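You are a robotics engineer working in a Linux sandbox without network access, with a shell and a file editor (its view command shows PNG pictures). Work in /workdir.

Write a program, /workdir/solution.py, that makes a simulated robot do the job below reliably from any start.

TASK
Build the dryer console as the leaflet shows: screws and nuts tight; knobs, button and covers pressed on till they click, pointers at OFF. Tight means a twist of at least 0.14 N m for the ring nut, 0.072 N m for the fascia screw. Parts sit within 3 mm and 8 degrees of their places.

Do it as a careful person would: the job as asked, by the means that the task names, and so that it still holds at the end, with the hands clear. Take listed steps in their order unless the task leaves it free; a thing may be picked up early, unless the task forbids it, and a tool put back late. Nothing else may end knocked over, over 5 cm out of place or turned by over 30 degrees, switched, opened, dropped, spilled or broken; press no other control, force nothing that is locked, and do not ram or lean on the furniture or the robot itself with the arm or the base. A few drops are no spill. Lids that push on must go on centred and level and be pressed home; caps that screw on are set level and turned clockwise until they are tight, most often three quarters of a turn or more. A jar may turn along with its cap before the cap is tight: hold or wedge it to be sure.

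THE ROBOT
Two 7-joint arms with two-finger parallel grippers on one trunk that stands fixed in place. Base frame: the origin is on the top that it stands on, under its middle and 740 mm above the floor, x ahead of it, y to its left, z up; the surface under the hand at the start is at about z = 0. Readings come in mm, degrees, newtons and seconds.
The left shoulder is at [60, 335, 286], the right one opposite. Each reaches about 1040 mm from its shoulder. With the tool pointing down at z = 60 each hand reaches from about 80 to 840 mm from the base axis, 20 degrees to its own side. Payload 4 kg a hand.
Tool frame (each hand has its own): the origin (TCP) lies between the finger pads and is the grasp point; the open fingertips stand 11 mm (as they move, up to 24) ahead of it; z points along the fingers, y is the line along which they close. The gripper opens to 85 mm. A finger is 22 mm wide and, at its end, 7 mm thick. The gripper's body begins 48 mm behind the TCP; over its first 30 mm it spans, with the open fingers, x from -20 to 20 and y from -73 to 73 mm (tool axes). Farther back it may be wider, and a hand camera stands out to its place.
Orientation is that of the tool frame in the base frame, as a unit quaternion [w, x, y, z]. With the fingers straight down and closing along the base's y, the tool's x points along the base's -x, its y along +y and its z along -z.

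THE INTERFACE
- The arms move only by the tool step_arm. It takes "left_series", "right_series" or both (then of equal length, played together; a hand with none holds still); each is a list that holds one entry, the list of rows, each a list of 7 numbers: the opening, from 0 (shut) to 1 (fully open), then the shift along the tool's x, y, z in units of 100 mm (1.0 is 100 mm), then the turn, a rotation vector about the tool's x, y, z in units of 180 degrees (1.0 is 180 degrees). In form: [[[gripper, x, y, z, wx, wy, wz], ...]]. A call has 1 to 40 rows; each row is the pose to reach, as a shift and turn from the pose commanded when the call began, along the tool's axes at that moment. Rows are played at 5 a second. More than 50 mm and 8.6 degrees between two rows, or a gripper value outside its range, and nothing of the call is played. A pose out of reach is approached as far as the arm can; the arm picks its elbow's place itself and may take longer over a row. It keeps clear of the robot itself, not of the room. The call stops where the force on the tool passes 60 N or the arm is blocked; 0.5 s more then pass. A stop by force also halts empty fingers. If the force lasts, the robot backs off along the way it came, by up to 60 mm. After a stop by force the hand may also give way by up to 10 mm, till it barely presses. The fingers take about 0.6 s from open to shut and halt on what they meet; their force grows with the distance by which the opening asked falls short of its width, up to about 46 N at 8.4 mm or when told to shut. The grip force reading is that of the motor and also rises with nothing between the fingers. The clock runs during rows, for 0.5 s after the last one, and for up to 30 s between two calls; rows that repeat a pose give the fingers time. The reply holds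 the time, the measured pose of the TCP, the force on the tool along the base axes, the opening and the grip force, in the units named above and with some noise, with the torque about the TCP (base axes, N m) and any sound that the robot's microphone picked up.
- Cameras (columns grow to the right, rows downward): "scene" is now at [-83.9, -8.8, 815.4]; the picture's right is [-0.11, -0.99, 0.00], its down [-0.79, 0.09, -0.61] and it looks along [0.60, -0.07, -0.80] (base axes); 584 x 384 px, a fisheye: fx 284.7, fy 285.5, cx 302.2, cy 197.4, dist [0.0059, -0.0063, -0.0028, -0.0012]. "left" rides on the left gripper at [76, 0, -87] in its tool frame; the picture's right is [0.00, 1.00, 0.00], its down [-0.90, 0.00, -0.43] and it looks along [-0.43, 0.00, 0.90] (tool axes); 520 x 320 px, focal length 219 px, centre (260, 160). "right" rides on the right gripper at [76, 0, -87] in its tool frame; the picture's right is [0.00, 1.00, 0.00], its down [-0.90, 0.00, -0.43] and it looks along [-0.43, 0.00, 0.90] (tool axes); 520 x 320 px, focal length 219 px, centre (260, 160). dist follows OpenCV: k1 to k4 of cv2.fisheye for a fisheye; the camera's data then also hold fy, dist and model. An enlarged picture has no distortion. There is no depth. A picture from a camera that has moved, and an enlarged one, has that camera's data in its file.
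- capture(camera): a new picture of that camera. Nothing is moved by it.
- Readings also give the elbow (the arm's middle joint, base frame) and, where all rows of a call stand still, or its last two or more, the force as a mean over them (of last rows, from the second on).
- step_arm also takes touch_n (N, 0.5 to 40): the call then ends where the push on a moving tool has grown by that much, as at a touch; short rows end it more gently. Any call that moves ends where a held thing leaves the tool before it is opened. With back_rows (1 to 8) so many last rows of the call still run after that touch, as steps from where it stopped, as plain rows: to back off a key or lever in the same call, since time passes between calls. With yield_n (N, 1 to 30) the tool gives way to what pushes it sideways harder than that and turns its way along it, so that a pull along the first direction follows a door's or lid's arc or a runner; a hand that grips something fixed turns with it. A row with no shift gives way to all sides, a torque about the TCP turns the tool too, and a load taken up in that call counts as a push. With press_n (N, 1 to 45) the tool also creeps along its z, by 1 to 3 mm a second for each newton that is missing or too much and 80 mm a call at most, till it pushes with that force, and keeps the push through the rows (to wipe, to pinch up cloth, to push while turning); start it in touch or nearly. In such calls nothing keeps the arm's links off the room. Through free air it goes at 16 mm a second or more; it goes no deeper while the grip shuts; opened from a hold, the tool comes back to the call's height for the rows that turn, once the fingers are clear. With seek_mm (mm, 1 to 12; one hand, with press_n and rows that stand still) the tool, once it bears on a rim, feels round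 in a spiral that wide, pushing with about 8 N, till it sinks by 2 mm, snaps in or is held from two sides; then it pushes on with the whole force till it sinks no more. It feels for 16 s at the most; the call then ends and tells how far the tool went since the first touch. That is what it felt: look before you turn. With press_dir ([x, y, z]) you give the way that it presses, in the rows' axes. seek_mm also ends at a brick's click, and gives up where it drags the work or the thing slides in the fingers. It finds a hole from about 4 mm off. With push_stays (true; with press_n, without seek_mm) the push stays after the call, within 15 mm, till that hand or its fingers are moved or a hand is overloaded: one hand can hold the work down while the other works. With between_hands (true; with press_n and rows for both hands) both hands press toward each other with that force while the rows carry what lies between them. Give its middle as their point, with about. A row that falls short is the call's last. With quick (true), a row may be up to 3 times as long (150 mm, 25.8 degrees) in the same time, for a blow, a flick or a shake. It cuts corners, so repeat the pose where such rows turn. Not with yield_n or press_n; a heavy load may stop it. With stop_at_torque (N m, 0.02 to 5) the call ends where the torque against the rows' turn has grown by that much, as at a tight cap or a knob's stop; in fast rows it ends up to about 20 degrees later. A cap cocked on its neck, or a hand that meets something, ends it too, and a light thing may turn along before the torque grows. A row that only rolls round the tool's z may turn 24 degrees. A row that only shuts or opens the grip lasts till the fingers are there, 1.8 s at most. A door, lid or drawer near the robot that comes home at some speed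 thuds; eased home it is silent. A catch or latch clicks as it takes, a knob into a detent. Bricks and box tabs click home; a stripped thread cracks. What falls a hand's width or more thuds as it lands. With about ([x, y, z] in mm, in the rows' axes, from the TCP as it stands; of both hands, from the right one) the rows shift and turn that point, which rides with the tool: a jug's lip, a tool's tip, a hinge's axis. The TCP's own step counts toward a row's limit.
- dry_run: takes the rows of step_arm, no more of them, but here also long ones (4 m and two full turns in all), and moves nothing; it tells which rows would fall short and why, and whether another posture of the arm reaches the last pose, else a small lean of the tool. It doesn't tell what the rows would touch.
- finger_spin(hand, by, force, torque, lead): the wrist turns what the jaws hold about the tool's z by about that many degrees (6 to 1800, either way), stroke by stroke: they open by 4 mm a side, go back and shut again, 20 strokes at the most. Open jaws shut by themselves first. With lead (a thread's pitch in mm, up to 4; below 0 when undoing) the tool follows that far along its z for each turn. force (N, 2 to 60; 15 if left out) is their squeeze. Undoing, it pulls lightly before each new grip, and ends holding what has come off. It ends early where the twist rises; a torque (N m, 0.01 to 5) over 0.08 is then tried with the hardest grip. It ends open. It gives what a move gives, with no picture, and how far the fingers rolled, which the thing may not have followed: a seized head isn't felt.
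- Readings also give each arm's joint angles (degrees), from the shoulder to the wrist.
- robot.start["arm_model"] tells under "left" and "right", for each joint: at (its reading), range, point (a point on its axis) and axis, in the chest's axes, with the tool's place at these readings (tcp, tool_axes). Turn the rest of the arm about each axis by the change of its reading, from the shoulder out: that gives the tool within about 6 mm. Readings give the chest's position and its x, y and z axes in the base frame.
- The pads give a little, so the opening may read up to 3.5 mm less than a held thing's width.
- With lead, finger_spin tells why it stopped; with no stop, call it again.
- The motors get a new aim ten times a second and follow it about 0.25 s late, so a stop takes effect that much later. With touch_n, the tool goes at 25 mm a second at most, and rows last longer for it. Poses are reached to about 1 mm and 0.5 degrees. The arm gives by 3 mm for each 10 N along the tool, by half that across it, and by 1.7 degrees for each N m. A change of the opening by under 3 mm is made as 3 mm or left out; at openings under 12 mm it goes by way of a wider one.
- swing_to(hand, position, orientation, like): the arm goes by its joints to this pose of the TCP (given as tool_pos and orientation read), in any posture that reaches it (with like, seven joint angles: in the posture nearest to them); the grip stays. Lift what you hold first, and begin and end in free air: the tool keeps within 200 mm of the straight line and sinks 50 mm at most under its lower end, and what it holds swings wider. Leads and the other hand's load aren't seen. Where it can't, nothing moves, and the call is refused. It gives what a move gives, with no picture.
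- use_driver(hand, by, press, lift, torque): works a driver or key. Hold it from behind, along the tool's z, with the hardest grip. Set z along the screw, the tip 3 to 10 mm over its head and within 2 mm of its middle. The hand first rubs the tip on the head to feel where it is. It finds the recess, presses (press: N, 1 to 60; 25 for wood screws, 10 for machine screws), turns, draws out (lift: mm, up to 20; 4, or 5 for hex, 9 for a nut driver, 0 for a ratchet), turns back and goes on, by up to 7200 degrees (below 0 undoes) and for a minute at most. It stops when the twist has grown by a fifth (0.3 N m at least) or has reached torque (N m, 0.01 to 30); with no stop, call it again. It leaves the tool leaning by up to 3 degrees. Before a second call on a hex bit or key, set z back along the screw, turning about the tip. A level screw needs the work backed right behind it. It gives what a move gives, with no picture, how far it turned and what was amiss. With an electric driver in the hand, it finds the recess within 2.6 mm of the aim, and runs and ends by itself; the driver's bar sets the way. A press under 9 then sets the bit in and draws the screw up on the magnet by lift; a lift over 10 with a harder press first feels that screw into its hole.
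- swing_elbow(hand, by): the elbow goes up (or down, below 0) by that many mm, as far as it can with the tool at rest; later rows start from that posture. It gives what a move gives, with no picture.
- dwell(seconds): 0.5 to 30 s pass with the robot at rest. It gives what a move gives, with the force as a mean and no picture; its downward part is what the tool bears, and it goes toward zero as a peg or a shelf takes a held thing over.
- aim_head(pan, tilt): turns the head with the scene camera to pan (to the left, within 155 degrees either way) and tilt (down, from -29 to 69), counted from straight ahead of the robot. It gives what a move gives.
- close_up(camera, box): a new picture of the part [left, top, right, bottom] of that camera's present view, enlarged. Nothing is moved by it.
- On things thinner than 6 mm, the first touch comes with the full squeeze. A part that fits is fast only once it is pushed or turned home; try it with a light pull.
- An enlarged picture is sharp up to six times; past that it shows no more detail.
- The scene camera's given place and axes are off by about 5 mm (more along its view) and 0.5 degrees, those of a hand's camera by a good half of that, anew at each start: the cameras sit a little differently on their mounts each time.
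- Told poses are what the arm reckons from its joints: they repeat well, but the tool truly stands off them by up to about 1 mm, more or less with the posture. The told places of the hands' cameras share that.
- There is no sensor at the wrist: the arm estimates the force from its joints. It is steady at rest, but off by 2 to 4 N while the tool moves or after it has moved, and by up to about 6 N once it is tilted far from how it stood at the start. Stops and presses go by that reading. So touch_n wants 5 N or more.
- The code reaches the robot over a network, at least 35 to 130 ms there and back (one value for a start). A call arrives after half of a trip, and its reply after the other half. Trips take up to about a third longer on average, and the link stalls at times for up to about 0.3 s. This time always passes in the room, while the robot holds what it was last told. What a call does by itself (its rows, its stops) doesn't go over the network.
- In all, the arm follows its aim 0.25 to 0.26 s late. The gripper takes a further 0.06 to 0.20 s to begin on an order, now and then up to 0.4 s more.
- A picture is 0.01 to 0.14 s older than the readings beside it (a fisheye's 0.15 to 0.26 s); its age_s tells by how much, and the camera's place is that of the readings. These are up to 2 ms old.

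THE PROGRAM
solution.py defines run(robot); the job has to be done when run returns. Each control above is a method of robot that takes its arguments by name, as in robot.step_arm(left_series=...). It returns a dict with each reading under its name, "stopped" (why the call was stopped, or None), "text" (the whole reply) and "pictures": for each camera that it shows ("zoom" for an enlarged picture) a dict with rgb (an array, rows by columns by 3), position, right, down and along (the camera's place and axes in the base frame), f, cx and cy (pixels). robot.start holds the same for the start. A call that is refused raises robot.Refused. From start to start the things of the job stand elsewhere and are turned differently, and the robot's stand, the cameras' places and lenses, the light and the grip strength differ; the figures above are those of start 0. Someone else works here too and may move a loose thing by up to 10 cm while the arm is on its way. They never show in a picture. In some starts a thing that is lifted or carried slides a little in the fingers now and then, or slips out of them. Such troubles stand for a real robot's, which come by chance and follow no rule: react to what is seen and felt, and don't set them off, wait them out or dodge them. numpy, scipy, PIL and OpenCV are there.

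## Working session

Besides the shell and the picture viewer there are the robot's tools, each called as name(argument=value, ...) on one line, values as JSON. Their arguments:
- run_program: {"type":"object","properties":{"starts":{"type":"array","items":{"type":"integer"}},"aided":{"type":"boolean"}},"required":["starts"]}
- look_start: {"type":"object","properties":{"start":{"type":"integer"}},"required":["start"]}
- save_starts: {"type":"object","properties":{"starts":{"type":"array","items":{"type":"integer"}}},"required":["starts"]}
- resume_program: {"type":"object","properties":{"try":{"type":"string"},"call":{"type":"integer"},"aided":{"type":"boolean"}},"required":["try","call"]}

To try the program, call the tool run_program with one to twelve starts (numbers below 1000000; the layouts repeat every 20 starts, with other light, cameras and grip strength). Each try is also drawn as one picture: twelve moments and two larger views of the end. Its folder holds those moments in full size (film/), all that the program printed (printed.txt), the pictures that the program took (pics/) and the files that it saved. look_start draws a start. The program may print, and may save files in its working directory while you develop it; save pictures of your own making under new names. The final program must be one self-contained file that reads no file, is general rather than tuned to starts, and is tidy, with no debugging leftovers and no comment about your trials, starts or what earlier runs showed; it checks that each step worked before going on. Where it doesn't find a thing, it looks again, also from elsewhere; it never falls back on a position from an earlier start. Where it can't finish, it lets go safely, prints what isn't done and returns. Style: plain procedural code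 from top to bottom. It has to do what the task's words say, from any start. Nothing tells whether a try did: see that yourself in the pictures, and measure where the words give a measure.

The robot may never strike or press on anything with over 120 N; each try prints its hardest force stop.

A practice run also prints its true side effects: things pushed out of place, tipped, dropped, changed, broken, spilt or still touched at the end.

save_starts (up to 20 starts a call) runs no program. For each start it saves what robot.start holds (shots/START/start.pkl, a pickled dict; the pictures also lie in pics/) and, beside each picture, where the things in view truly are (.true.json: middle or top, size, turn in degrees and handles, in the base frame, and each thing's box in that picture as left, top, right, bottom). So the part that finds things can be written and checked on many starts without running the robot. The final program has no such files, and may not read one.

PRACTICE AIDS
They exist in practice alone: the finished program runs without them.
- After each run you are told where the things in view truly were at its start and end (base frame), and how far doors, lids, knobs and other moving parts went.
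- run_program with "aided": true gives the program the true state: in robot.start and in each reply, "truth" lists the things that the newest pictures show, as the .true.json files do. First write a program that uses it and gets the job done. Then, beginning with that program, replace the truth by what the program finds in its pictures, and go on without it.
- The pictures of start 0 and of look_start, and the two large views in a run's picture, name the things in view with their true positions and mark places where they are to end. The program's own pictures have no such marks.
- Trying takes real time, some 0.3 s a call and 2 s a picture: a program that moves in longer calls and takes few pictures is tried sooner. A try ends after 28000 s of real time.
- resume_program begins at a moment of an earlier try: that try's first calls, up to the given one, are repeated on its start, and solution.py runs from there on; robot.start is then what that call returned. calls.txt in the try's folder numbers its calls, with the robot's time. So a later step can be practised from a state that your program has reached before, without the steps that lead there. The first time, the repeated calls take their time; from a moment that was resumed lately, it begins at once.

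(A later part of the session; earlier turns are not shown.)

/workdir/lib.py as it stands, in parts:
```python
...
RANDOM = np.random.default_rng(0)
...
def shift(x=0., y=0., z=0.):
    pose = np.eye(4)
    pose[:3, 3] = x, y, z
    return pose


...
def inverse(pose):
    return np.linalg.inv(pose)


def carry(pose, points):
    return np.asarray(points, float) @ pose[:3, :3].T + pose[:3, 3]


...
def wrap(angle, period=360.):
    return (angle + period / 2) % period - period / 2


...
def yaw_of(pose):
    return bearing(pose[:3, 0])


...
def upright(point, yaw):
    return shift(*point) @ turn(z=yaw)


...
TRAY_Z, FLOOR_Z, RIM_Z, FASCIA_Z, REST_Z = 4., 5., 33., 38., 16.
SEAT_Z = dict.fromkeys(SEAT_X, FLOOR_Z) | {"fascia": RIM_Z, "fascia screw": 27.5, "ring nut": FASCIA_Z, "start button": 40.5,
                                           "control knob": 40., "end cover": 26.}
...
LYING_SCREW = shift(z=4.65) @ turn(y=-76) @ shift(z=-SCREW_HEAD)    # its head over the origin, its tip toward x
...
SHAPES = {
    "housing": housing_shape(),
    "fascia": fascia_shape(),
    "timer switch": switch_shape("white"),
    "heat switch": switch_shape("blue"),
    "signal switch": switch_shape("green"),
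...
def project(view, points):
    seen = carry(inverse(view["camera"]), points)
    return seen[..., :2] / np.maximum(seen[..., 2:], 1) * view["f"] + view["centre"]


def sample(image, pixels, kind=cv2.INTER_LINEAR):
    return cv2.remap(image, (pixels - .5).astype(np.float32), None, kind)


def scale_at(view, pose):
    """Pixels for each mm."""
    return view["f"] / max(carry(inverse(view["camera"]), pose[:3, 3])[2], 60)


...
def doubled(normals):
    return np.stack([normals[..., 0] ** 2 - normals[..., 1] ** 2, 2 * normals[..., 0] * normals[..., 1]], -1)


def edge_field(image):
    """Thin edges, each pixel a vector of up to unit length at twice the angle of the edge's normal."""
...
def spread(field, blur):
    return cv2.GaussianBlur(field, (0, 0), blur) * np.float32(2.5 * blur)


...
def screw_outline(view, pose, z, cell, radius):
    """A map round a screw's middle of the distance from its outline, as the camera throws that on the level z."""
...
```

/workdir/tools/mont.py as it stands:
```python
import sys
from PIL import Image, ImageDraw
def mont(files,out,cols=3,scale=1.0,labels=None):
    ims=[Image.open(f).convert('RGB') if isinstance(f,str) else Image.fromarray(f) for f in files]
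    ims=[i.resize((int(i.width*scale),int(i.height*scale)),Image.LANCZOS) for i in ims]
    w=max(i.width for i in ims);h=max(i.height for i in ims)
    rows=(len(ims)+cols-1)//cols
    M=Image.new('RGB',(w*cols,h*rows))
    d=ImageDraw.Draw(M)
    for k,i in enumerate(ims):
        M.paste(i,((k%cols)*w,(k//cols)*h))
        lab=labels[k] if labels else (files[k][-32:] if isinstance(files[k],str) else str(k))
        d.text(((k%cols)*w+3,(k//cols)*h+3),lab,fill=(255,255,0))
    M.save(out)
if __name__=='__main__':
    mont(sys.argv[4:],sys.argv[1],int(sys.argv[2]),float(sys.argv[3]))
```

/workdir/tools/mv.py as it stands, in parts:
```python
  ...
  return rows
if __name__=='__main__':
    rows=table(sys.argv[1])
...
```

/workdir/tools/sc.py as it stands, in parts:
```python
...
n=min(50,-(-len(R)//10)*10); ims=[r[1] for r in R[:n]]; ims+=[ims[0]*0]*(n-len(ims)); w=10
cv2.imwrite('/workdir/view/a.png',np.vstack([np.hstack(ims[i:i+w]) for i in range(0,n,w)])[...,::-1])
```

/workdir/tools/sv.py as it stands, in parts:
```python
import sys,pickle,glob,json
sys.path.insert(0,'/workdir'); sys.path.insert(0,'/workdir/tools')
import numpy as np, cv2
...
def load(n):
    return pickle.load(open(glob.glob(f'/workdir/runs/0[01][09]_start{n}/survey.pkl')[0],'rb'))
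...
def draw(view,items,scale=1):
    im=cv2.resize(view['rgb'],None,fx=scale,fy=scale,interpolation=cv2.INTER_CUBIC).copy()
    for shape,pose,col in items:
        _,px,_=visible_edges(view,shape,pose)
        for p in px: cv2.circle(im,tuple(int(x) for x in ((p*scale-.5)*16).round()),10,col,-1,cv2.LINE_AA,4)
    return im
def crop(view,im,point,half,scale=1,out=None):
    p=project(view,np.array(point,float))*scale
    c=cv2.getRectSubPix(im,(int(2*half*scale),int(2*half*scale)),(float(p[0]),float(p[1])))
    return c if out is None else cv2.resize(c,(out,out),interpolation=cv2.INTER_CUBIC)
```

```bash
cd /workdir && cat > tools/sm.py <<'E'
import sys; sys.path.insert(0,'/workdir/tools')
from sv import *
def sheet(items,w=14,size=110,out='/workdir/view/a.png',outline=True):
    ims=[]
    for d,pose,text in items:
        v=dict(d,covers=[]); h=17*scale_at(v,pose)
        c=crop(v,draw(v,[(SHAPES['fascia screw'],pose,(255,0,0))][:outline]),carry(pose,[0,0,8]),h,1,size).copy(); cv2.putText(c,text,(1,11),0,.4,(0,0,255),1); ims.append(c)
    ims+=[ims[0]*0]*(-len(ims)%w)
    cv2.imwrite(out,np.vstack([np.hstack(ims[i:i+w]) for i in range(0,len(ims),w)])[...,::-1])
E
python3 - <<'E'
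import sys; sys.path.insert(0,'/workdir/tools')
from sm import *
D=pickle.load(open('/tmp/screws.pkl','rb'))
N=sorted([(i,d) for i,d in enumerate(D) if d['near']],key=lambda x:-x[1]['q'])
sheet([(d,d['pose'],f"{i} {d['q']:.2f}") for i,d in N],outline=True)
E
```

```text
(no output)
```

View /workdir/view/a.png

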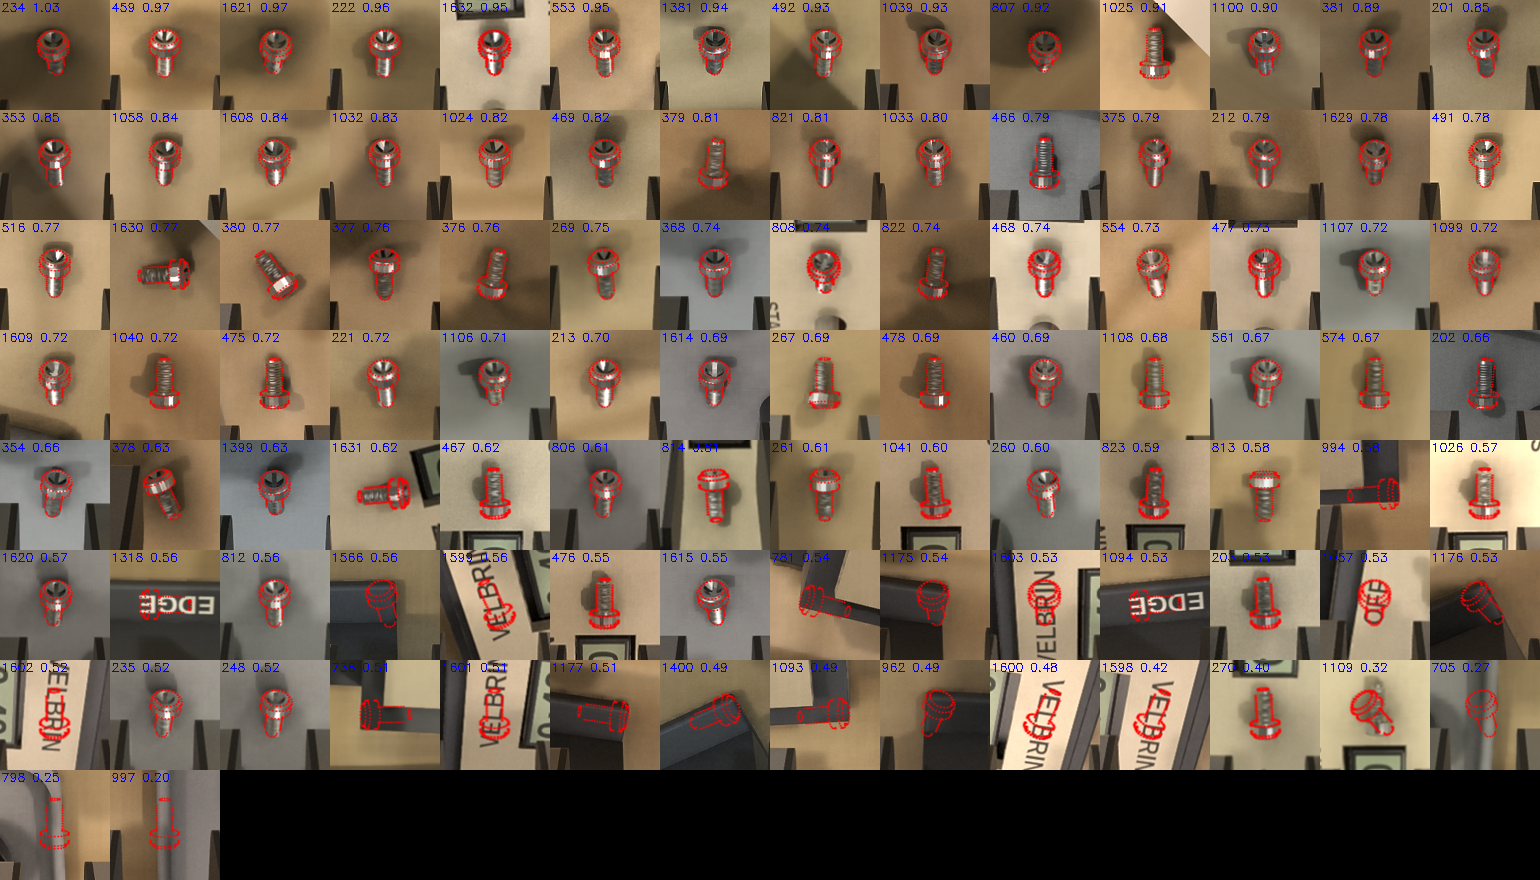

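```bash
cd /workdir && python3 - <<'E'
import sys; sys.path.insert(0,'/workdir/tools')
from sm import *
D=pickle.load(open('/tmp/screws.pkl','rb'))
bad={994,1318,1566,1599,781,1175,1603,1094,1057,1176,1602,736,1601,1177,1400,1093,962,1600,1598,705,798,997}
bad|={i for i,d in enumerate(D) if d['near'] and 730<i<740}
good=[(i,d) for i,d in enumerate(D) if d['near'] and i not in bad]
lay=lambda d:int(d['run'].split('start')[1])%20
mid=lambda p:carry(p,[0,0,8])
for i,d in enumerate(D):
    d['true']=None
    if d['near']:
        if i not in bad: d['true']=d['pose']
    else:
        c=[g['pose'] for j,g in good if lay(g)==lay(d) and (g['level']<20 or g['run']==d['run']) and abs(g['level']-d['level'])<10 and np.abs(mid(g['pose'])-d['point'])[:2].max()<12]
        if c: d['true']=c[0]
D[1109]['true']=None
F=[(i,d) for i,d in enumerate(D) if not d['near']]
T=sorted([(i,d) for i,d in F if d['true'] is not None],key=lambda x:-x[1]['q']); U=sorted([(i,d) for i,d in F if d['true'] is None],key=lambda x:-x[1]['q'])
print(len(T),len(U),np.round([d['q'] for i,d in T],2))
sheet([(d,d['pose'],f"{i} {d['q']:.2f}") for i,d in T[-28:]+U[:84]])
pickle.dump(D,open('/tmp/screws.pkl','wb'))
E
```

```text
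112 1421 [0.96 0.9  0.89 0.88 0.86 0.85 0.85 0.85 0.85 0.83 0.83 0.83 0.83 0.82
 0.82 0.81 0.81 0.81 0.8  0.8  0.79 0.79 0.79 0.79 0.79 0.79 0.79 0.79
 0.79 0.78 0.77 0.77 0.76 0.76 0.76 0.76 0.76 0.76 0.75 0.74 0.74 0.73
 0.73 0.73 0.73 0.73 0.73 0.72 0.72 0.72 0.72 0.72 0.72 0.71 0.71 0.71
 0.71 0.7  0.7  0.7  0.7  0.7  0.7  0.69 0.69 0.69 0.69 0.69 0.68 0.68
 0.68 0.68 0.68 0.68 0.67 0.67 0.67 0.67 0.67 0.67 0.66 0.66 0.66 0.65
 0.65 0.65 0.65 0.64 0.64 0.64 0.63 0.63 0.63 0.62 0.62 0.62 0.62 0.61
 0.6  0.6  0.6  0.59 0.59 0.57 0.54 0.53 0.51 0.47 0.46 0.42 0.4  0.27]
```

View /workdir/view/a.png

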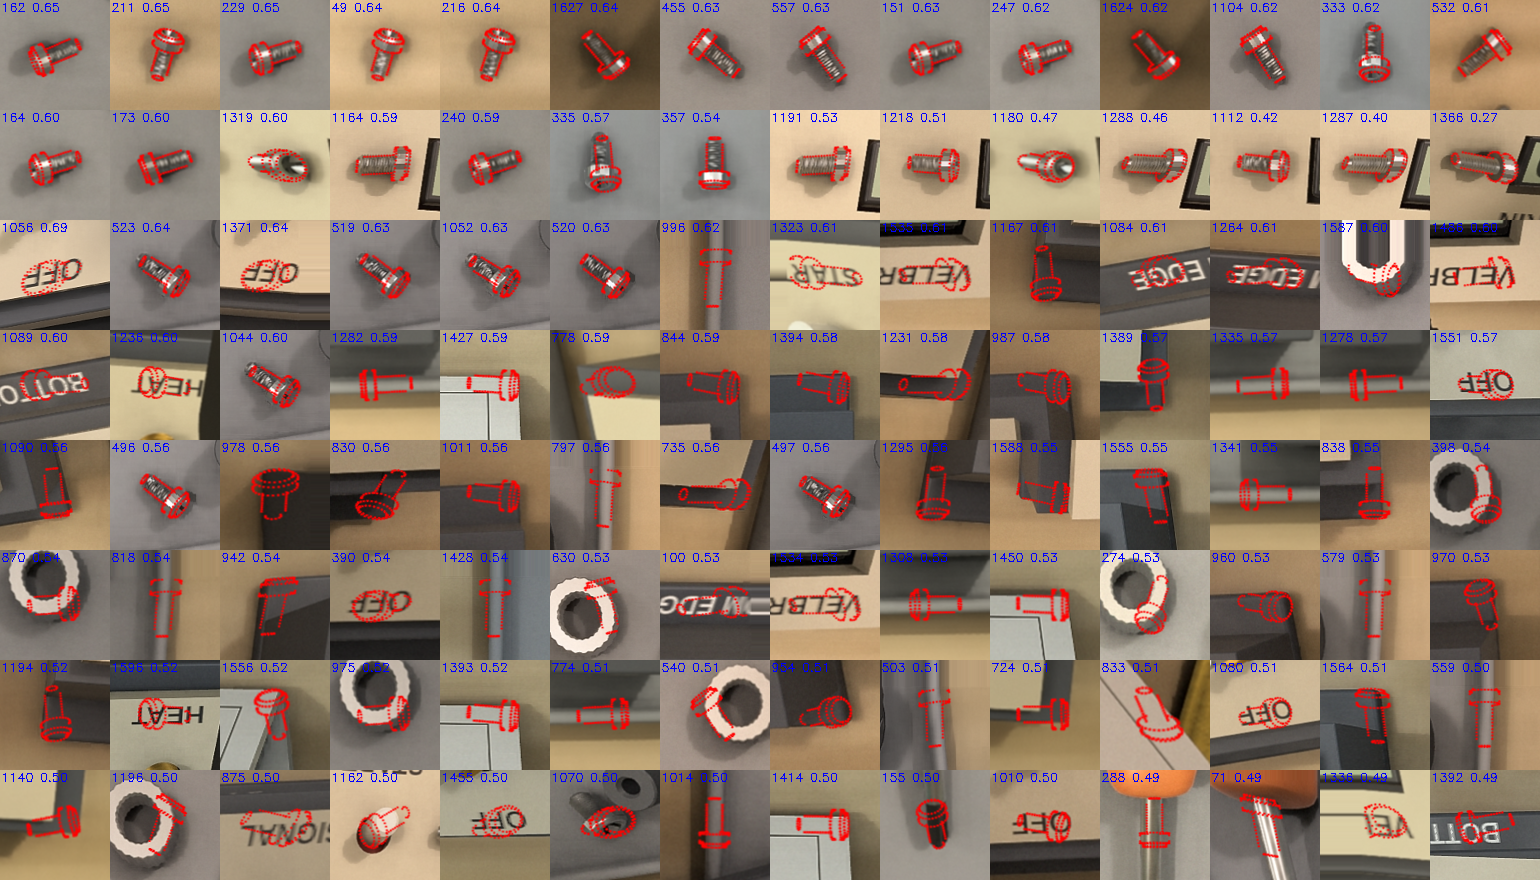

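```bash
cd /workdir && cat > tools/sf.py <<'E'
import sys,time; sys.path.insert(0,'/workdir/tools')
from sm import *
D=pickle.load(open('/tmp/screws.pkl','rb'))
for i in (523,519,1052,520,1044,496,497): D[i]['true']=D[i]['pose']
def feats(view,pose,level):
    cell,radius,z=.3,60,level+3.7
    point=carry(pose,[0,0,8])
    x,y=np.meshgrid(*(m+np.arange(-radius,radius+1)*cell for m in point[:2])); points=np.dstack([x,y,np.full_like(x,z)])
    blur = max(.7, .6 * cell * scale_at(view, shift(*point)))
    logs = np.log(sample(cv2.GaussianBlur(view["rgb"].astype(np.float32), (0, 0), blur), project(view, points)) + 12)
    light, tint = logs.mean(2), cv2.GaussianBlur(logs[..., 0] - logs[..., 2], (0, 0), 1)
    d=screw_outline(view,pose,z,cell,radius)
    inside,outside,rim=d<-.6,(d>1)&(d<4),abs(d)<.2
    gt,gl=np.median(tint[outside]),np.median(light[outside])
    grad=cv2.morphologyEx(light, cv2.MORPH_GRADIENT, np.ones((3, 3)))
    top=cv2.morphologyEx(light, cv2.MORPH_TOPHAT, np.ones((15, 15)))
    glint=np.minimum(top,light-gl)
    n=np.dstack(np.gradient(d)[::-1]); n/=np.linalg.norm(n,axis=2,keepdims=True)+1e-9
    ag=(spread(edge_field(logs*40),1.3)*doubled(n)).sum(2)[rim]
    sec=((np.arctan2(n[...,1],n[...,0])[rim]+np.pi)/2/np.pi*6).astype(int)%6
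    secs=np.sort([np.clip(ag[sec==k],-1,1).mean() if (sec==k).any() else 0 for k in range(6)])
    corner=np.sqrt(np.maximum(cv2.cornerMinEigenVal(light,7),0))
    c=lambda a:np.clip(a,0,1)
    alike=(abs(light-gl)<.15)&(abs(tint-gt)<.08)
    F=dict(busy_in=c((grad-.04)/.15)[inside].mean(),busy_out=c((grad-.08)/.2)[outside].mean(),
      grey_in=c((gt-tint)/.2)[inside].mean(),tint_in=c(abs(tint-.1)/.4)[inside].mean(),tint_out=c((abs(tint-gt)-.05)/.15)[outside].mean(),
      glint=c((glint-.12)/.15)[inside].mean(),alike=alike[inside].mean(),rim=np.clip(ag,-1,1).mean(),rimp=np.clip(ag,0,1).mean(),rimh=(ag>.25).mean(),sec0=secs[0],sec1=secs[1],
      corner=c(corner/.05)[inside].mean(),corner_out=c(corner/.05)[outside].mean(),bright_out=c((light-gl-.15)/.2)[outside].mean(),
      dark_in=c(gl-light)[inside].mean(),sd_in=light[inside].std(),
      share=np.percentile(tint[inside],85)-.6*gt, tsd=tint[inside].std(), corr=np.corrcoef(tint[inside],light[inside]+1e-6*RANDOM.normal(size=inside.sum()))[0,1],
      cov=np.cov(tint[inside],light[inside])[0,1])
    return F
if __name__=='__main__':
    for d in D: d['F']=feats(d,d['pose'],d['level'])|dict(q=d['q'])
    K=list(D[0]['F']); I=[i for i in range(len(D)) if i not in (1109,)]
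    X=np.nan_to_num([[D[i]['F'][k] for k in K] for i in I]); Y=np.array([D[i]['true'] is not None for i in I])
    pickle.dump((K,I,X,Y),open('/tmp/sf.pkl','wb'))
E
python3 tools/sf.py 2>&1 | tail -3; cat > /tmp/sel.py <<'E'
import pickle,numpy as np
from scipy.optimize import minimize
K,I,X,Y=pickle.load(open('/tmp/sf.pkl','rb'))
hard=X[:,-1]>.35
for k,n in enumerate(K): print(n.ljust(10),np.percentile(X[Y,k],[0,3,50,97,100]).round(2),np.percentile(X[~Y&hard,k],[0,3,50,97,100]).round(2))
def fitw(cols):
    A=np.c_[(X[:,cols]-X[:,cols].mean(0))/X[:,cols].std(0),np.ones(len(X))]; s=2*Y-1
    r=minimize(lambda w:np.logaddexp(0,-s*(A@w)).sum()+.15*(w[:-1]**2).sum(),np.zeros(A.shape[1])); return r.fun,r.x,A@r.x
sel=[]
for _ in range(7):
    f,k=min((fitw(sel+[k])[0],k) for k in range(len(K)-1) if k not in sel); sel.append(k); f,w,z=fitw(sel)
    print([K[k] for k in sel],round(f,1),(w[:-1]/X[:,sel].std(0)).round(1),np.sort(z[Y])[:4].round(1),np.sort(z[~Y])[-4:].round(1))
print([I[i] for i in np.argsort(np.where(Y,z,99))[:8]],[I[i] for i in np.argsort(-np.where(~Y,z,-99))[:12]])
E
python3 /tmp/sel.py
```

```text
busy_in    [0.58 0.65 0.76 0.83 0.88] [0.01 0.06 0.4  0.85 0.93]
busy_out   [0.   0.01 0.05 0.14 0.24] [0.01 0.04 0.1  0.25 0.39]
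grey_in    [0.   0.   0.78 0.91 0.94] [0.   0.   0.04 1.   1.  ]
tint_in    [0.05 0.06 0.29 0.54 0.58] [0.02 0.03 0.15 0.93 1.  ]
tint_out   [0.   0.   0.   0.02 0.09] [0.   0.   0.29 0.73 0.88]
glint      [0.   0.02 0.15 0.47 0.6 ] [0.   0.   0.   0.75 0.78]
alike      [0.   0.   0.02 0.46 0.66] [0.   0.   0.13 0.91 0.99]
rim        [0.19 0.25 0.43 0.67 0.73] [0.14 0.18 0.33 0.5  0.56]
rimp       [0.21 0.26 0.44 0.67 0.73] [0.17 0.22 0.37 0.53 0.6 ]
rimh       [0.29 0.39 0.64 0.87 0.94] [0.22 0.27 0.47 0.69 0.76]
sec0       [-0.31 -0.11  0.12  0.41  0.57] [-0.65 -0.49 -0.07  0.25  0.32]
sec1       [-0.01  0.06  0.25  0.52  0.68] [-0.36 -0.26  0.01  0.35  0.45]
corner     [0.8  0.83 0.94 0.99 1.  ] [0.02 0.08 0.5  0.9  0.98]
corner_out [0.17 0.18 0.25 0.34 0.45] [0.04 0.1  0.26 0.46 0.58]
bright_out [0.   0.   0.   0.08 0.35] [0.   0.   0.08 0.42 0.48]
dark_in    [0.01 0.03 0.2  0.39 0.44] [0.   0.   0.23 0.85 0.93]
sd_in      [0.17 0.19 0.29 0.38 0.41] [0.01 0.05 0.31 0.8  1.02]
share      [-0.    0.02  0.08  0.15  0.19] [-0.26 -0.16  0.08  0.63  1.24]
tsd        [0.02 0.02 0.1  0.13 0.15] [0.   0.01 0.04 0.27 0.36]
corr       [-0.92 -0.87 -0.6   0.3   0.38] [-0.99 -0.96 -0.3   0.97  0.99]
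cov        [-0.04 -0.03 -0.01  0.    0.  ] [-0.14 -0.03 -0.    0.13  0.21]
q          [0.27 0.51 0.72 0.95 1.03] [0.35 0.35 0.43 0.59 0.69]
['corner'] 103.0 [27.7] [-2.  -1.9 -1.5 -1.4] [1.7 2.1 3.1 3.1]
['corner', 'corr'] 61.5 [28.2 -3.8] [-0.8 -0.7 -0.3 -0.2] [1.6 2.2 3.6 3.9]
['corner', 'corr', 'tint_out'] 42.4 [ 26.4  -3.5 -19.4] [-0.1  0.   0.1  0.5] [0.8 1.3 1.7 2.8]
['corner', 'corr', 'tint_out', 'rimh'] 28.9 [ 23.7  -3.4 -20.8  11.8] [-0.3  0.7  0.8  1. ] [-0.2  0.2  0.9  1.5]
['corner', 'corr', 'tint_out', 'rimh', 'busy_out'] 18.4 [ 21.7  -3.  -12.7  15.1 -29.4] [-0.5  0.9  1.3  1.4] [-0.9 -0.6 -0.6  0.7]
['corner', 'corr', 'tint_out', 'rimh', 'busy_out', 'dark_in'] 14.8 [ 17.1  -3.1 -11.2  17.6 -32.5  -7.2] [0.1 0.8 1.3 1.7] [-1.1 -1.  -0.9  0.6]
['corner', 'corr', 'tint_out', 'rimh', 'busy_out', 'dark_in', 'grey_in'] 13.6 [ 16.2  -1.9 -11.7  16.6 -31.6  -6.3   3.1] [0.3 1.1 1.2 1.3] [-1.  -0.9 -0.8  0.4]
[1366, 1615, 561, 173, 335, 333, 357, 270] [1070, 1253, 1067, 1549, 1420, 1405, 1552, 1264, 1254, 1305, 28, 99]
```

```bash
cd /workdir && cat > /tmp/mm.py <<'E'
import sys,time; sys.path.insert(0,'/workdir/tools')
from sf import *
rows=[]
for i in (1109,270,1366,335,235,1180,1627,1044,1056,1231,1084,1026):
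    d=D[i]; view,point,level=d,d['point'],d['level']
    cell, radius, z = .3, 45, level + 3.7
    x, y = np.meshgrid(*(middle + np.arange(-120, 121) * cell for middle in point[:2]))
    points = np.dstack([x, y, np.full_like(x, z)])
    blur = max(.7, .6 * cell * scale_at(view, shift(*point)))
    rgb=sample(cv2.GaussianBlur(view["rgb"].astype(np.float32), (0, 0), blur), project(view, points))
    logs = np.log(rgb + 12)
    light, tint = logs.mean(2), cv2.GaussianBlur(logs[..., 0] - logs[..., 2], (0, 0), 1)
    ground = np.median(tint[60:-60, 60:-60])
    glint = np.minimum(cv2.morphologyEx(light, cv2.MORPH_TOPHAT, np.ones((15, 15))), light - np.median(light[60:-60, 60:-60]))
    signs = [(cv2.morphologyEx(light, cv2.MORPH_GRADIENT, np.ones((3, 3))) - .08) / .25, (ground - tint - .1) / .1, (glint - .12) / .15]
    metal = (np.clip(np.max(signs, axis=0), 0, 1) * (tint > min(-.15, ground - .2)) * (tint < max(.45, ground - .1))).astype(np.float32)
    corner=np.sqrt(np.maximum(cv2.cornerMinEigenVal(light,5),0))
    g=lambda a:np.dstack([np.clip(a,0,1)*255]*3)
    rows.append(np.vstack([a[56:-57,56:-57] for a in (rgb,g(metal),g(signs[0]),g(signs[1]),g(signs[2]),g((corner-.01)/.04))]))
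cv2.imwrite('/workdir/view/a.png',np.hstack(rows).astype(np.uint8)[...,::-1])
E
python3 /tmp/mm.py
```

```text
(no output)
```

View /workdir/view/a.png

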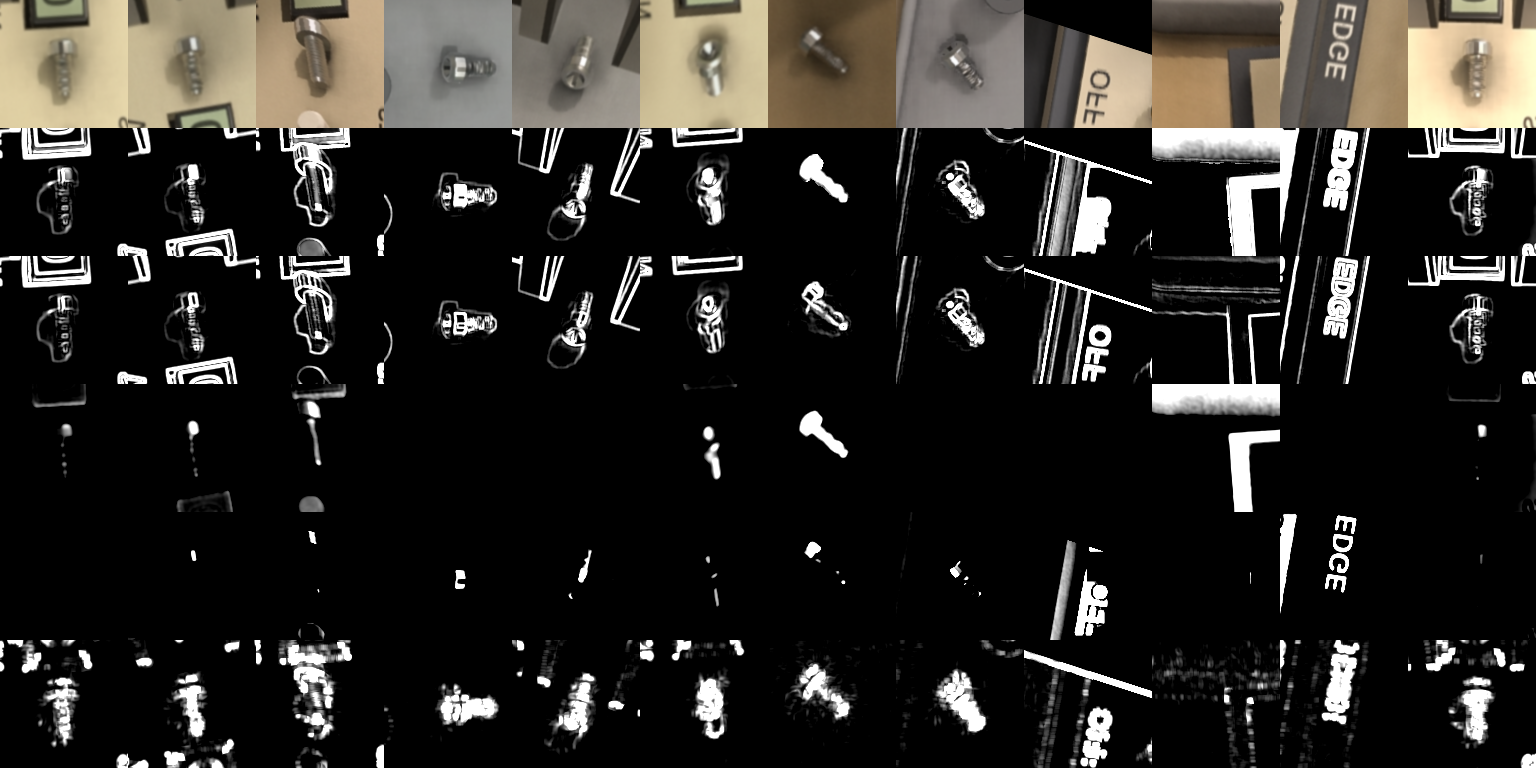

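```bash
cd /workdir && cat > /tmp/var.py <<'E'
import sys,time; sys.path.insert(0,'/workdir/tools')
from sf import *
cv2.setNumThreads(1)
D[1109]['true']=upright([481.8,-31.4,38],86.4)@LYING_SCREW
T=[(i,d) for i,d in enumerate(D) if d['true'] is not None]
cell,radius=.3,45
c=lambda a:np.clip(a,0,1)
def maps(d,extra):
    view,point,level=d,d['point'],d['level']; z=level+3.7
    x, y = np.meshgrid(*(middle + np.arange(-120, 121) * cell for middle in point[:2]))
    points = np.dstack([x, y, np.full_like(x, z)])
    blur = max(.7, .6 * cell * scale_at(view, shift(*point)))
    rgb=view["rgb"].astype(np.float32)
    if extra: rgb=np.clip(cv2.GaussianBlur(rgb,(0,0),.9)+np.random.default_rng(0).normal(0,2.,rgb.shape).astype(np.float32),0,255)
    logs = np.log(sample(cv2.GaussianBlur(rgb, (0, 0), blur), project(view, points)) + 12)
    light, tint = logs.mean(2), cv2.GaussianBlur(logs[..., 0] - logs[..., 2], (0, 0), 1)
    ground = np.median(tint[60:-60, 60:-60])
    glint = np.minimum(cv2.morphologyEx(light, cv2.MORPH_TOPHAT, np.ones((15, 15))), light - np.median(light[60:-60, 60:-60]))
    G=c((cv2.morphologyEx(light, cv2.MORPH_GRADIENT, np.ones((3, 3))) - .08) / .25); Ti=c((ground - tint - .1) / .1); T2=c((ground-tint-.04)/.08); Gl=c((glint - .12) / .15)
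    T3=c((ground-tint)/max(ground,.3)*4-.5)
    cn=np.sqrt(np.maximum(cv2.cornerMinEigenVal(light,5),0)); C=c((cn-.015)/.04); C2=c((cn-.02)/.06); C3=c((cn-.02)/.03)
    ok=(tint > min(-.15, ground - .2)) * (tint < max(.45, ground - .1))
    mx=lambda *a:(np.max(a,axis=0)*ok).astype(np.float32)
    return points,spread(edge_field(logs * 40), .8),dict(old=mx(G,Ti,Gl),CT=mx(C,Ti),CT2=mx(C,T2),CT3=mx(C,T3),CT3G=mx(C,T3,Gl),C2T3G=mx(C2,T3,Gl),C3T3G=mx(C3,T3,Gl),mix=mx((C+G)/2,T3,Gl))
def one(a):
    i,d=a; out={}; point,level=d['point'],d['level']; ker=[]
    for yaw in range(0,360,6):
        distance = screw_outline(d, upright([*point[:2], level], yaw) @ shift(x=-4) @ LYING_SCREW, level+3.7, cell, radius)
        inside, outside, rim = distance < 0, (distance > .8) & (distance < 3.5), abs(distance) < .2
        normals = np.dstack(np.gradient(distance)[::-1])
        normals = doubled(normals / (np.linalg.norm(normals, axis=2, keepdims=True) + 1e-9)) * rim[..., None] / rim.sum()
        ker.append(((inside / inside.sum() - outside / outside.sum()).astype(np.float32),normals.astype(np.float32)))
    ty=yaw_of(d['true']@inverse(LYING_SCREW))
    for extra in (0,1):
        points,field,M=maps(d,extra)
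        E=np.array([cv2.matchTemplate(field[25:-25,25:-25],k[1],cv2.TM_CCORR) for k in ker])
        P=points[70:-70,70:-70]; pen=np.linalg.norm(P[...,:2]-point[:2],axis=2)/(60 if d['near'] else 300)
        for name,m in M.items():
            S=np.array([cv2.matchTemplate(m[25:-25,25:-25],k[0],cv2.TM_CCORR) for k in ker])
            for w in (1.,1.5):
                s=S+w*E-pen; k,r,cc=np.unravel_index(s.argmax(),s.shape); by=s.max((1,2)); near=abs(wrap(np.arange(0,360,6)-ty))<30
                out[extra,name,w]=(wrap(6*k-ty),np.linalg.norm(P[r,cc,:2]-carry(d['true'],[0,0,8.08])[:2]),(by[near].max()-by[~near].max())/(1+w/2))
    return out
from multiprocessing import Pool
R=Pool(2).map(one,T)
for key in R[0]:
    A=np.array([r[key] for r in R]); n=np.array([d['near'] for i,d in T])
    print(key,'bad',[T[j][0] for j in np.where(abs(A[:,0])>25)[0]],'yaw',np.percentile(abs(A[~n,0]),[50,90]).round(1),'pos',np.percentile(A[n,1],[50,90,100]).round(1),'margin',np.percentile(A[:,2],[2,10,50]).round(2))
E
python3 /tmp/var.py
```

```text
(0, 'old', 1.0) bad [1109, 1112, 1164, 1180, 1191, 1218, 1287, 1288, 1319, 1366] yaw [0.  7.2] pos [0.  0.  1.9] margin [-0.16  0.09  0.18]
(0, 'old', 1.5) bad [1109, 1112, 1164, 1180, 1191, 1218, 1287, 1288, 1319, 1366] yaw [0. 6.] pos [0.  0.  1.9] margin [-0.2  0.1  0.2]
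(0, 'CT', 1.0) bad [1112, 1164, 1180, 1191, 1218, 1287, 1288, 1319, 1366] yaw [0. 6.] pos [0.  0.3 1.3] margin [-0.22  0.14  0.22]
(0, 'CT', 1.5) bad [1112, 1164, 1180, 1191, 1218, 1287, 1288, 1319, 1366] yaw [0. 6.] pos [0.  0.3 1.2] margin [-0.26  0.13  0.24]
(0, 'CT2', 1.0) bad [1112, 1164, 1180, 1191, 1218, 1287, 1288, 1319, 1366] yaw [0. 6.] pos [0.  0.3 1.3] margin [-0.23  0.15  0.23]
(0, 'CT2', 1.5) bad [1112, 1164, 1180, 1191, 1218, 1287, 1288, 1319, 1366] yaw [0. 6.] pos [0.  0.3 1.2] margin [-0.26  0.15  0.25]
(0, 'CT3', 1.0) bad [1112, 1164, 1180, 1191, 1218, 1287, 1288, 1319, 1366] yaw [0. 6.] pos [0.  0.3 1.3] margin [-0.23  0.15  0.23]
(0, 'CT3', 1.5) bad [1112, 1164, 1180, 1191, 1218, 1287, 1288, 1319, 1366] yaw [0. 6.] pos [0.  0.3 1.2] margin [-0.26  0.14  0.24]
(0, 'CT3G', 1.0) bad [1112, 1164, 1180, 1191, 1218, 1287, 1288, 1319, 1366] yaw [0. 6.] pos [0.  0.3 1.3] margin [-0.23  0.15  0.23]
(0, 'CT3G', 1.5) bad [1112, 1164, 1180, 1191, 1218, 1287, 1288, 1319, 1366] yaw [0. 6.] pos [0.  0.3 1.2] margin [-0.26  0.14  0.24]
(0, 'C2T3G', 1.0) bad [1112, 1164, 1180, 1191, 1218, 1287, 1288, 1319, 1366] yaw [0. 6.] pos [0.  0.3 1.3] margin [-0.23  0.13  0.21]
(0, 'C2T3G', 1.5) bad [1112, 1164, 1180, 1191, 1218, 1287, 1288, 1319, 1366] yaw [0. 6.] pos [0.  0.  0.6] margin [-0.27  0.13  0.23]
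(0, 'C3T3G', 1.0) bad [1112, 1164, 1180, 1191, 1218, 1287, 1288, 1319, 1366] yaw [0. 6.] pos [0.  0.3 1.3] margin [-0.24  0.15  0.23]
(0, 'C3T3G', 1.5) bad [1112, 1164, 1180, 1191, 1218, 1287, 1288, 1319, 1366] yaw [0. 6.] pos [0.  0.3 1.2] margin [-0.27  0.14  0.24]
(0, 'mix', 1.0) bad [1112, 1164, 1180, 1191, 1218, 1287, 1288, 1319, 1366] yaw [0. 6.] pos [0.  0.3 1.5] margin [-0.21  0.12  0.2 ]
(0, 'mix', 1.5) bad [1112, 1164, 1180, 1191, 1218, 1287, 1288, 1319, 1366] yaw [0. 6.] pos [0.  0.  0.6] margin [-0.25  0.13  0.23]
(1, 'old', 1.0) bad [1026, 1109, 1112, 1164, 1180, 1191, 1218, 1287, 1288, 1319, 1366] yaw [ 0. 12.] pos [0.  0.3 2. ] margin [-0.12  0.06  0.14]
(1, 'old', 1.5) bad [1109, 1112, 1164, 1180, 1191, 1218, 1287, 1288, 1319, 1366] yaw [ 0. 12.] pos [0.  0.3 1.9] margin [-0.17  0.06  0.16]
(1, 'CT', 1.0) bad [1112, 1164, 1180, 1191, 1218, 1287, 1288, 1319, 1366] yaw [0.  7.2] pos [0.  0.3 1.2] margin [-0.2   0.11  0.18]
(1, 'CT', 1.5) bad [1112, 1164, 1180, 1191, 1218, 1287, 1288, 1319, 1366] yaw [0. 6.] pos [0.  0.3 1.2] margin [-0.24  0.11  0.19]
(1, 'CT2', 1.0) bad [1112, 1164, 1180, 1191, 1218, 1287, 1288, 1319, 1366] yaw [0.  7.2] pos [0.  0.3 1.2] margin [-0.22  0.12  0.19]
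(1, 'CT2', 1.5) bad [1112, 1164, 1180, 1191, 1218, 1287, 1288, 1319, 1366] yaw [0. 6.] pos [0.  0.3 1.2] margin [-0.25  0.11  0.2 ]
(1, 'CT3', 1.0) bad [1112, 1164, 1180, 1191, 1218, 1287, 1288, 1319, 1366] yaw [0.  7.2] pos [0.  0.3 1.2] margin [-0.22  0.11  0.19]
(1, 'CT3', 1.5) bad [1112, 1164, 1180, 1191, 1218, 1287, 1288, 1319, 1366] yaw [0.  7.2] pos [0.  0.3 1.2] margin [-0.25  0.11  0.2 ]
(1, 'CT3G', 1.0) bad [1112, 1164, 1180, 1191, 1218, 1287, 1288, 1319, 1366] yaw [0.  7.2] pos [0.  0.3 1.2] margin [-0.22  0.11  0.19]
(1, 'CT3G', 1.5) bad [1112, 1164, 1180, 1191, 1218, 1287, 1288, 1319, 1366] yaw [0.  7.2] pos [0.  0.3 1.2] margin [-0.25  0.11  0.2 ]
(1, 'C2T3G', 1.0) bad [1112, 1164, 1180, 1191, 1218, 1287, 1288, 1319, 1366] yaw [0.  7.2] pos [0.  0.3 1.2] margin [-0.22  0.1   0.18]
(1, 'C2T3G', 1.5) bad [1112, 1164, 1180, 1191, 1218, 1287, 1288, 1319, 1366] yaw [6. 6.] pos [0.  0.3 0.6] margin [-0.24  0.09  0.19]
(1, 'C3T3G', 1.0) bad [1112, 1164, 1180, 1191, 1218, 1287, 1288, 1319, 1366] yaw [0.  7.2] pos [0.  0.3 1.2] margin [-0.23  0.11  0.19]
(1, 'C3T3G', 1.5) bad [1112, 1164, 1180, 1191, 1218, 1287, 1288, 1319, 1366] yaw [0.  7.2] pos [0.  0.3 1.2] margin [-0.25  0.11  0.2 ]
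(1, 'mix', 1.0) bad [1112, 1164, 1180, 1191, 1218, 1287, 1288, 1319, 1366] yaw [0.  7.2] pos [0.  0.3 1.2] margin [-0.19  0.1   0.17]
(1, 'mix', 1.5) bad [1112, 1164, 1180, 1191, 1218, 1287, 1288, 1319, 1366] yaw [0.  7.2] pos [0.  0.3 1.5] margin [-0.22  0.1   0.18]
```

```bash
cd /workdir && cat > /tmp/var2.py <<'E'
import sys,time; sys.path.insert(0,'/workdir/tools')
from sf import *
cv2.setNumThreads(1)
D[1109]['true']=upright([481.8,-31.4,38],86.4)@LYING_SCREW
c=lambda a:np.clip(a,0,1)
def fls(view, point, level, pull):
    cell, radius, z = .3, 45, level + 3.7
    x, y = np.meshgrid(*(middle + np.arange(-95, 96) * cell for middle in point[:2]))
    points = np.dstack([x, y, np.full_like(x, z)])
    blur = max(.7, .6 * cell * scale_at(view, shift(*point)))
    logs = np.log(sample(cv2.GaussianBlur(view["rgb"].astype(np.float32), (0, 0), blur), project(view, points)) + 12)
    light, tint = logs.mean(2), cv2.GaussianBlur(logs[..., 0] - logs[..., 2], (0, 0), 1)
    ground = np.median(tint[35:-35, 35:-35])
    cn=np.sqrt(abs(cv2.cornerMinEigenVal(light, 5)))
    grain = c((cn - .015) / .04)
    metal = (np.maximum(grain, c((ground - tint - .04) / .08)) * (tint > min(-.15, ground - .2)) * (tint < max(.45, ground - .1))).astype(np.float32)
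    field, results = spread(edge_field(logs * 40), .8), []
    for yaw in range(0, 360, 6):
        distance = screw_outline(view, upright([*point[:2], level], yaw) @ shift(x=-4) @ LYING_SCREW, z, cell, radius)
        inside, outside, rim = distance < 0, (distance > .8) & (distance < 3.5), abs(distance) < .2
        normals = np.dstack(np.gradient(distance)[::-1])
        normals = doubled(normals / (np.linalg.norm(normals, axis=2, keepdims=True) + 1e-9)) * rim[..., None] / rim.sum()
        score = sum(cv2.matchTemplate(image, kernel.astype(np.float32), cv2.TM_CCORR)
                    for image, kernel in ((metal, inside / inside.sum() - outside / outside.sum()), (field, 1.5 * normals)))
        score -= np.hypot(x - point[0], y - point[1])[radius:-radius, radius:-radius] * pull
        row, column = np.unravel_index(score.argmax(), score.shape)
        results.append((score.max(),yaw,row,column,distance,normals))
    s,yaw,row,column,d,normals=max(results,key=lambda r:r[0])
    W=np.s_[row:row+2*radius+1,column:column+2*radius+1]
    light,tint,grain,metal,field,cn=light[W],tint[W],grain[W],metal[W],field[W],cn[W]
    inside,outside,rim=d<-.6,(d>1)&(d<4),abs(d)<.2
    gt,gl=np.median(tint[outside]),np.median(light[outside])
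    grad=cv2.morphologyEx(light, cv2.MORPH_GRADIENT, np.ones((3, 3)))
    ag=(field*normals).sum(2)[rim]*rim.sum()
    F=dict(grain=grain[inside].mean(),cn=c(cn/.04)[inside].mean(),grain_out=grain[outside].mean(),metal=metal[inside].mean(),metal_out=metal[outside].mean(),
      busy_out=c((grad-.08)/.2)[outside].mean(),edge_out=np.linalg.norm(field,axis=2)[outside].mean(),tsd_out=tint[outside].std(),lsd_out=light[outside].std(),tint_out=c((abs(tint-gt)-.05)/.15)[outside].mean(),
      rim=ag.mean(),rimp=c(ag).mean(),rimh=(ag>.2).mean(),sd_in=light[inside].std(),corr=np.corrcoef(tint[inside],light[inside])[0,1],
      grain_far=grain[(d>1)&(d<7)].mean(),grain_far2=c((cn-.05)/.05)[(d>1)&(d<7)].mean(),s=s,q=view['q'])
    return upright([*points[row+radius, column+radius, :2], level], yaw)@ shift(x=-4) @ LYING_SCREW,F
def one(a):
    i,extra=a; d=dict(D[i])
    if extra: d['rgb']=np.clip(cv2.GaussianBlur(d['rgb'].astype(np.float32),(0,0),.8)+np.random.default_rng(0).normal(0,2.,d['rgb'].shape),0,255)
    return fls(d,d['point'],d['level'],1/60 if d['near'] else 1/300)
from multiprocessing import Pool
J=[(i,0) for i in range(len(D))]+[(i,1) for i in range(len(D)) if D[i]['true'] is not None or D[i]['q']>.45]
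R=Pool(2).map(one,J)
K=list(R[0][1]); X=np.nan_to_num([[r[1][k] for k in K] for r in R]); Y=np.array([D[i]['true'] is not None for i,e in J])
pickle.dump((K,[i for i,e in J],X,Y),open('/tmp/sf.pkl','wb')); pickle.dump([r[0] for r in R],open('/tmp/sfp.pkl','wb'))
E
python3 /tmp/var2.py 2>&1 | grep -v Warn | tail -3; python3 /tmp/sel.py
```

```text
  c /= stddev[None, :]
  c /= stddev[:, None]
  c /= stddev[None, :]
grain      [0.46 0.57 0.79 0.91 0.95] [0.   0.   0.23 0.72 0.89]
cn         [0.71 0.77 0.91 0.97 0.99] [0.01 0.08 0.48 0.82 0.96]
grain_out  [0.   0.01 0.03 0.08 0.23] [0.   0.   0.05 0.23 0.31]
metal      [0.57 0.71 0.89 0.97 0.99] [0.   0.01 0.63 1.   1.  ]
metal_out  [0.   0.   0.02 0.1  0.29] [0.   0.01 0.19 0.63 0.75]
busy_out   [0.   0.   0.05 0.14 0.26] [0.01 0.04 0.11 0.32 0.48]
edge_out   [0.01 0.02 0.06 0.11 0.17] [0.01 0.03 0.1  0.22 0.32]
tsd_out    [0.   0.   0.02 0.04 0.05] [0.   0.01 0.13 0.37 0.46]
lsd_out    [0.07 0.09 0.14 0.33 0.46] [0.07 0.14 0.28 1.16 1.28]
tint_out   [0.   0.   0.   0.02 0.09] [0.   0.   0.29 0.73 0.88]
rim        [0.12 0.18 0.34 0.55 0.6 ] [0.13 0.17 0.29 0.44 0.52]
rimp       [0.14 0.18 0.35 0.56 0.6 ] [0.14 0.19 0.3  0.45 0.51]
rimh       [0.2  0.31 0.56 0.8  0.85] [0.2  0.24 0.44 0.62 0.72]
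sd_in      [0.16 0.18 0.28 0.37 0.41] [0.01 0.04 0.32 0.81 1.26]
corr       [-0.93 -0.87 -0.61  0.31  0.42] [-0.99 -0.95 -0.21  0.98  0.99]
grain_far  [0.   0.   0.02 0.07 0.15] [0.   0.   0.03 0.2  0.27]
grain_far2 [0.   0.   0.   0.02 0.04] [0.   0.   0.01 0.08 0.16]
s          [0.7  1.   1.26 1.59 1.69] [0.29 0.46 0.74 0.97 1.11]
q          [0.27 0.47 0.72 0.95 1.03] [0.35 0.36 0.46 0.6  0.69]
['s'] 96.4 [25.2] [-8.1 -3.9 -3.8 -3.7] [0.9 1.1 1.3 2.2]
['s', 'cn'] 51.7 [18.9 13.7] [-6.1 -2.2 -2.1 -1.9] [0.8 0.9 1.3 1.7]
['s', 'cn', 'busy_out'] 36.5 [ 16.   11.4 -20.2] [-4.9 -4.7 -1.6 -1.2] [-0.2 -0.1  0.3  2.5]
['s', 'cn', 'busy_out', 'corr'] 29.3 [ 14.6  12.2 -18.7  -2.8] [-3.9 -3.1 -0.5 -0.1] [-0.5  0.5  0.8  3. ]
['s', 'cn', 'busy_out', 'corr', 'metal_out'] 26.1 [14.  12.9 -7.8 -3.2 -9.4] [-3.  -2.8 -0.1  0.4] [-0.4 -0.3  0.1  3. ]
['s', 'cn', 'busy_out', 'corr', 'metal_out', 'grain_far2'] 24.9 [ 13.6  13.   -2.   -3.4  -9.1 -43.9] [-2.6 -2.5 -0.3  0.6] [-0.4 -0.1 -0.   2.7]
['s', 'cn', 'busy_out', 'corr', 'metal_out', 'grain_far2', 'metal'] 23.7 [ 11.6  11.5  -0.6  -3.4 -11.2 -47.6   4. ] [-2.4 -2.1 -0.6  0.9] [-1.  -0.3  0.   3.1]
[1366, 1109, 1366, 248, 1109, 357, 29, 235] [1114, 1193, 1070, 1549, 36, 1148, 1513, 1552, 1253, 1056, 1405, 1067]
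```

```bash
cd /workdir && cat > /tmp/v3.py <<'E'
import sys,time; sys.path.insert(0,'/workdir/tools')
from sf import *
K,I,X,Y=pickle.load(open('/tmp/sf.pkl','rb')); P=pickle.load(open('/tmp/sfp.pkl','rb'))
f=lambda k:X[:,K.index(k)]
from scipy.optimize import minimize
for cols in (['s','grain','corr'],['s','grain','corr','metal_out'],['s','grain','corr','grain_out'],['s','grain','corr','grain_out','tsd_out']):
    A=np.c_[np.array([f(k) for k in cols]).T,np.ones(len(X))]; s=2*Y-1
    r=minimize(lambda w:np.logaddexp(0,-s*(A@w)).sum()+.15*((w*A.std(0))**2).sum(),np.zeros(A.shape[1])); print(cols,round(r.fun,1),(r.x/r.x[0]).round(2))
z=.33*(f('s')+.75*f('grain')-.25*f('corr')-1*f('metal_out'))
print(np.percentile(z[Y],[0,1,3,10,50,100]).round(2),np.sort(z[~Y])[-30:].round(2))
a=np.argsort(np.where(Y,z,9))[:14]; b=np.argsort(-np.where(~Y,z,-9))[:28]
sheet([(D[I[j]],P[j],f'{I[j]} {z[j]:.2f}') for j in [*a,*b]])
E
python3 /tmp/v3.py
```

```text
['s', 'grain', 'corr'] 41.3 [ 1.    0.56 -0.2  -1.4 ]
['s', 'grain', 'corr', 'metal_out'] 29.3 [ 1.    0.65 -0.25 -0.94 -1.38]
['s', 'grain', 'corr', 'grain_out'] 33.8 [ 1.    0.67 -0.23 -1.54 -1.38]
['s', 'grain', 'corr', 'grain_out', 'tsd_out'] 29.2 [ 1.    0.54 -0.22 -1.36 -1.69 -1.25]
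[0.39 0.48 0.52 0.56 0.64 0.79] [0.41 0.41 0.41 0.41 0.42 0.42 0.42 0.42 0.42 0.42 0.42 0.42 0.43 0.43
 0.43 0.43 0.43 0.43 0.44 0.44 0.44 0.44 0.44 0.44 0.45 0.45 0.46 0.47
 0.49 0.55]
```

View /workdir/view/a.png

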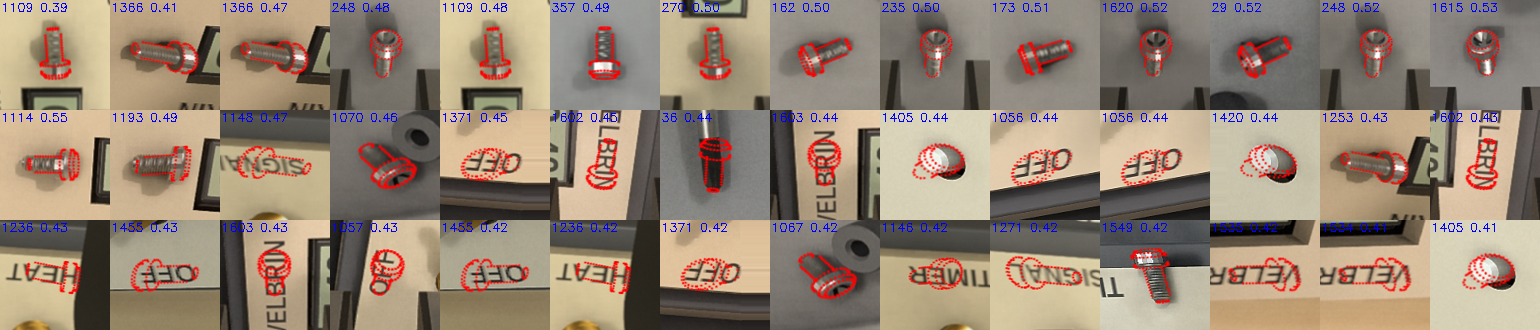

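```bash
cd /workdir && sed -i 's/^z=.33.*/z=.42*(f("s")+.6*f("grain")-1.*np.maximum(f("corr")-.3,0)-1*f("metal_out"))/' /tmp/v3.py && python3 /tmp/v3.py | tail -4
```

```text
['s', 'grain', 'corr', 'grain_out', 'tsd_out'] 29.2 [ 1.    0.54 -0.22 -1.36 -1.69 -1.25]
[0.41 0.52 0.58 0.63 0.71 0.9 ] [0.43 0.44 0.44 0.44 0.44 0.45 0.45 0.46 0.46 0.46 0.46 0.46 0.46 0.46
 0.46 0.47 0.47 0.47 0.48 0.48 0.49 0.5  0.5  0.5  0.5  0.5  0.51 0.53
 0.54 0.6 ]
```

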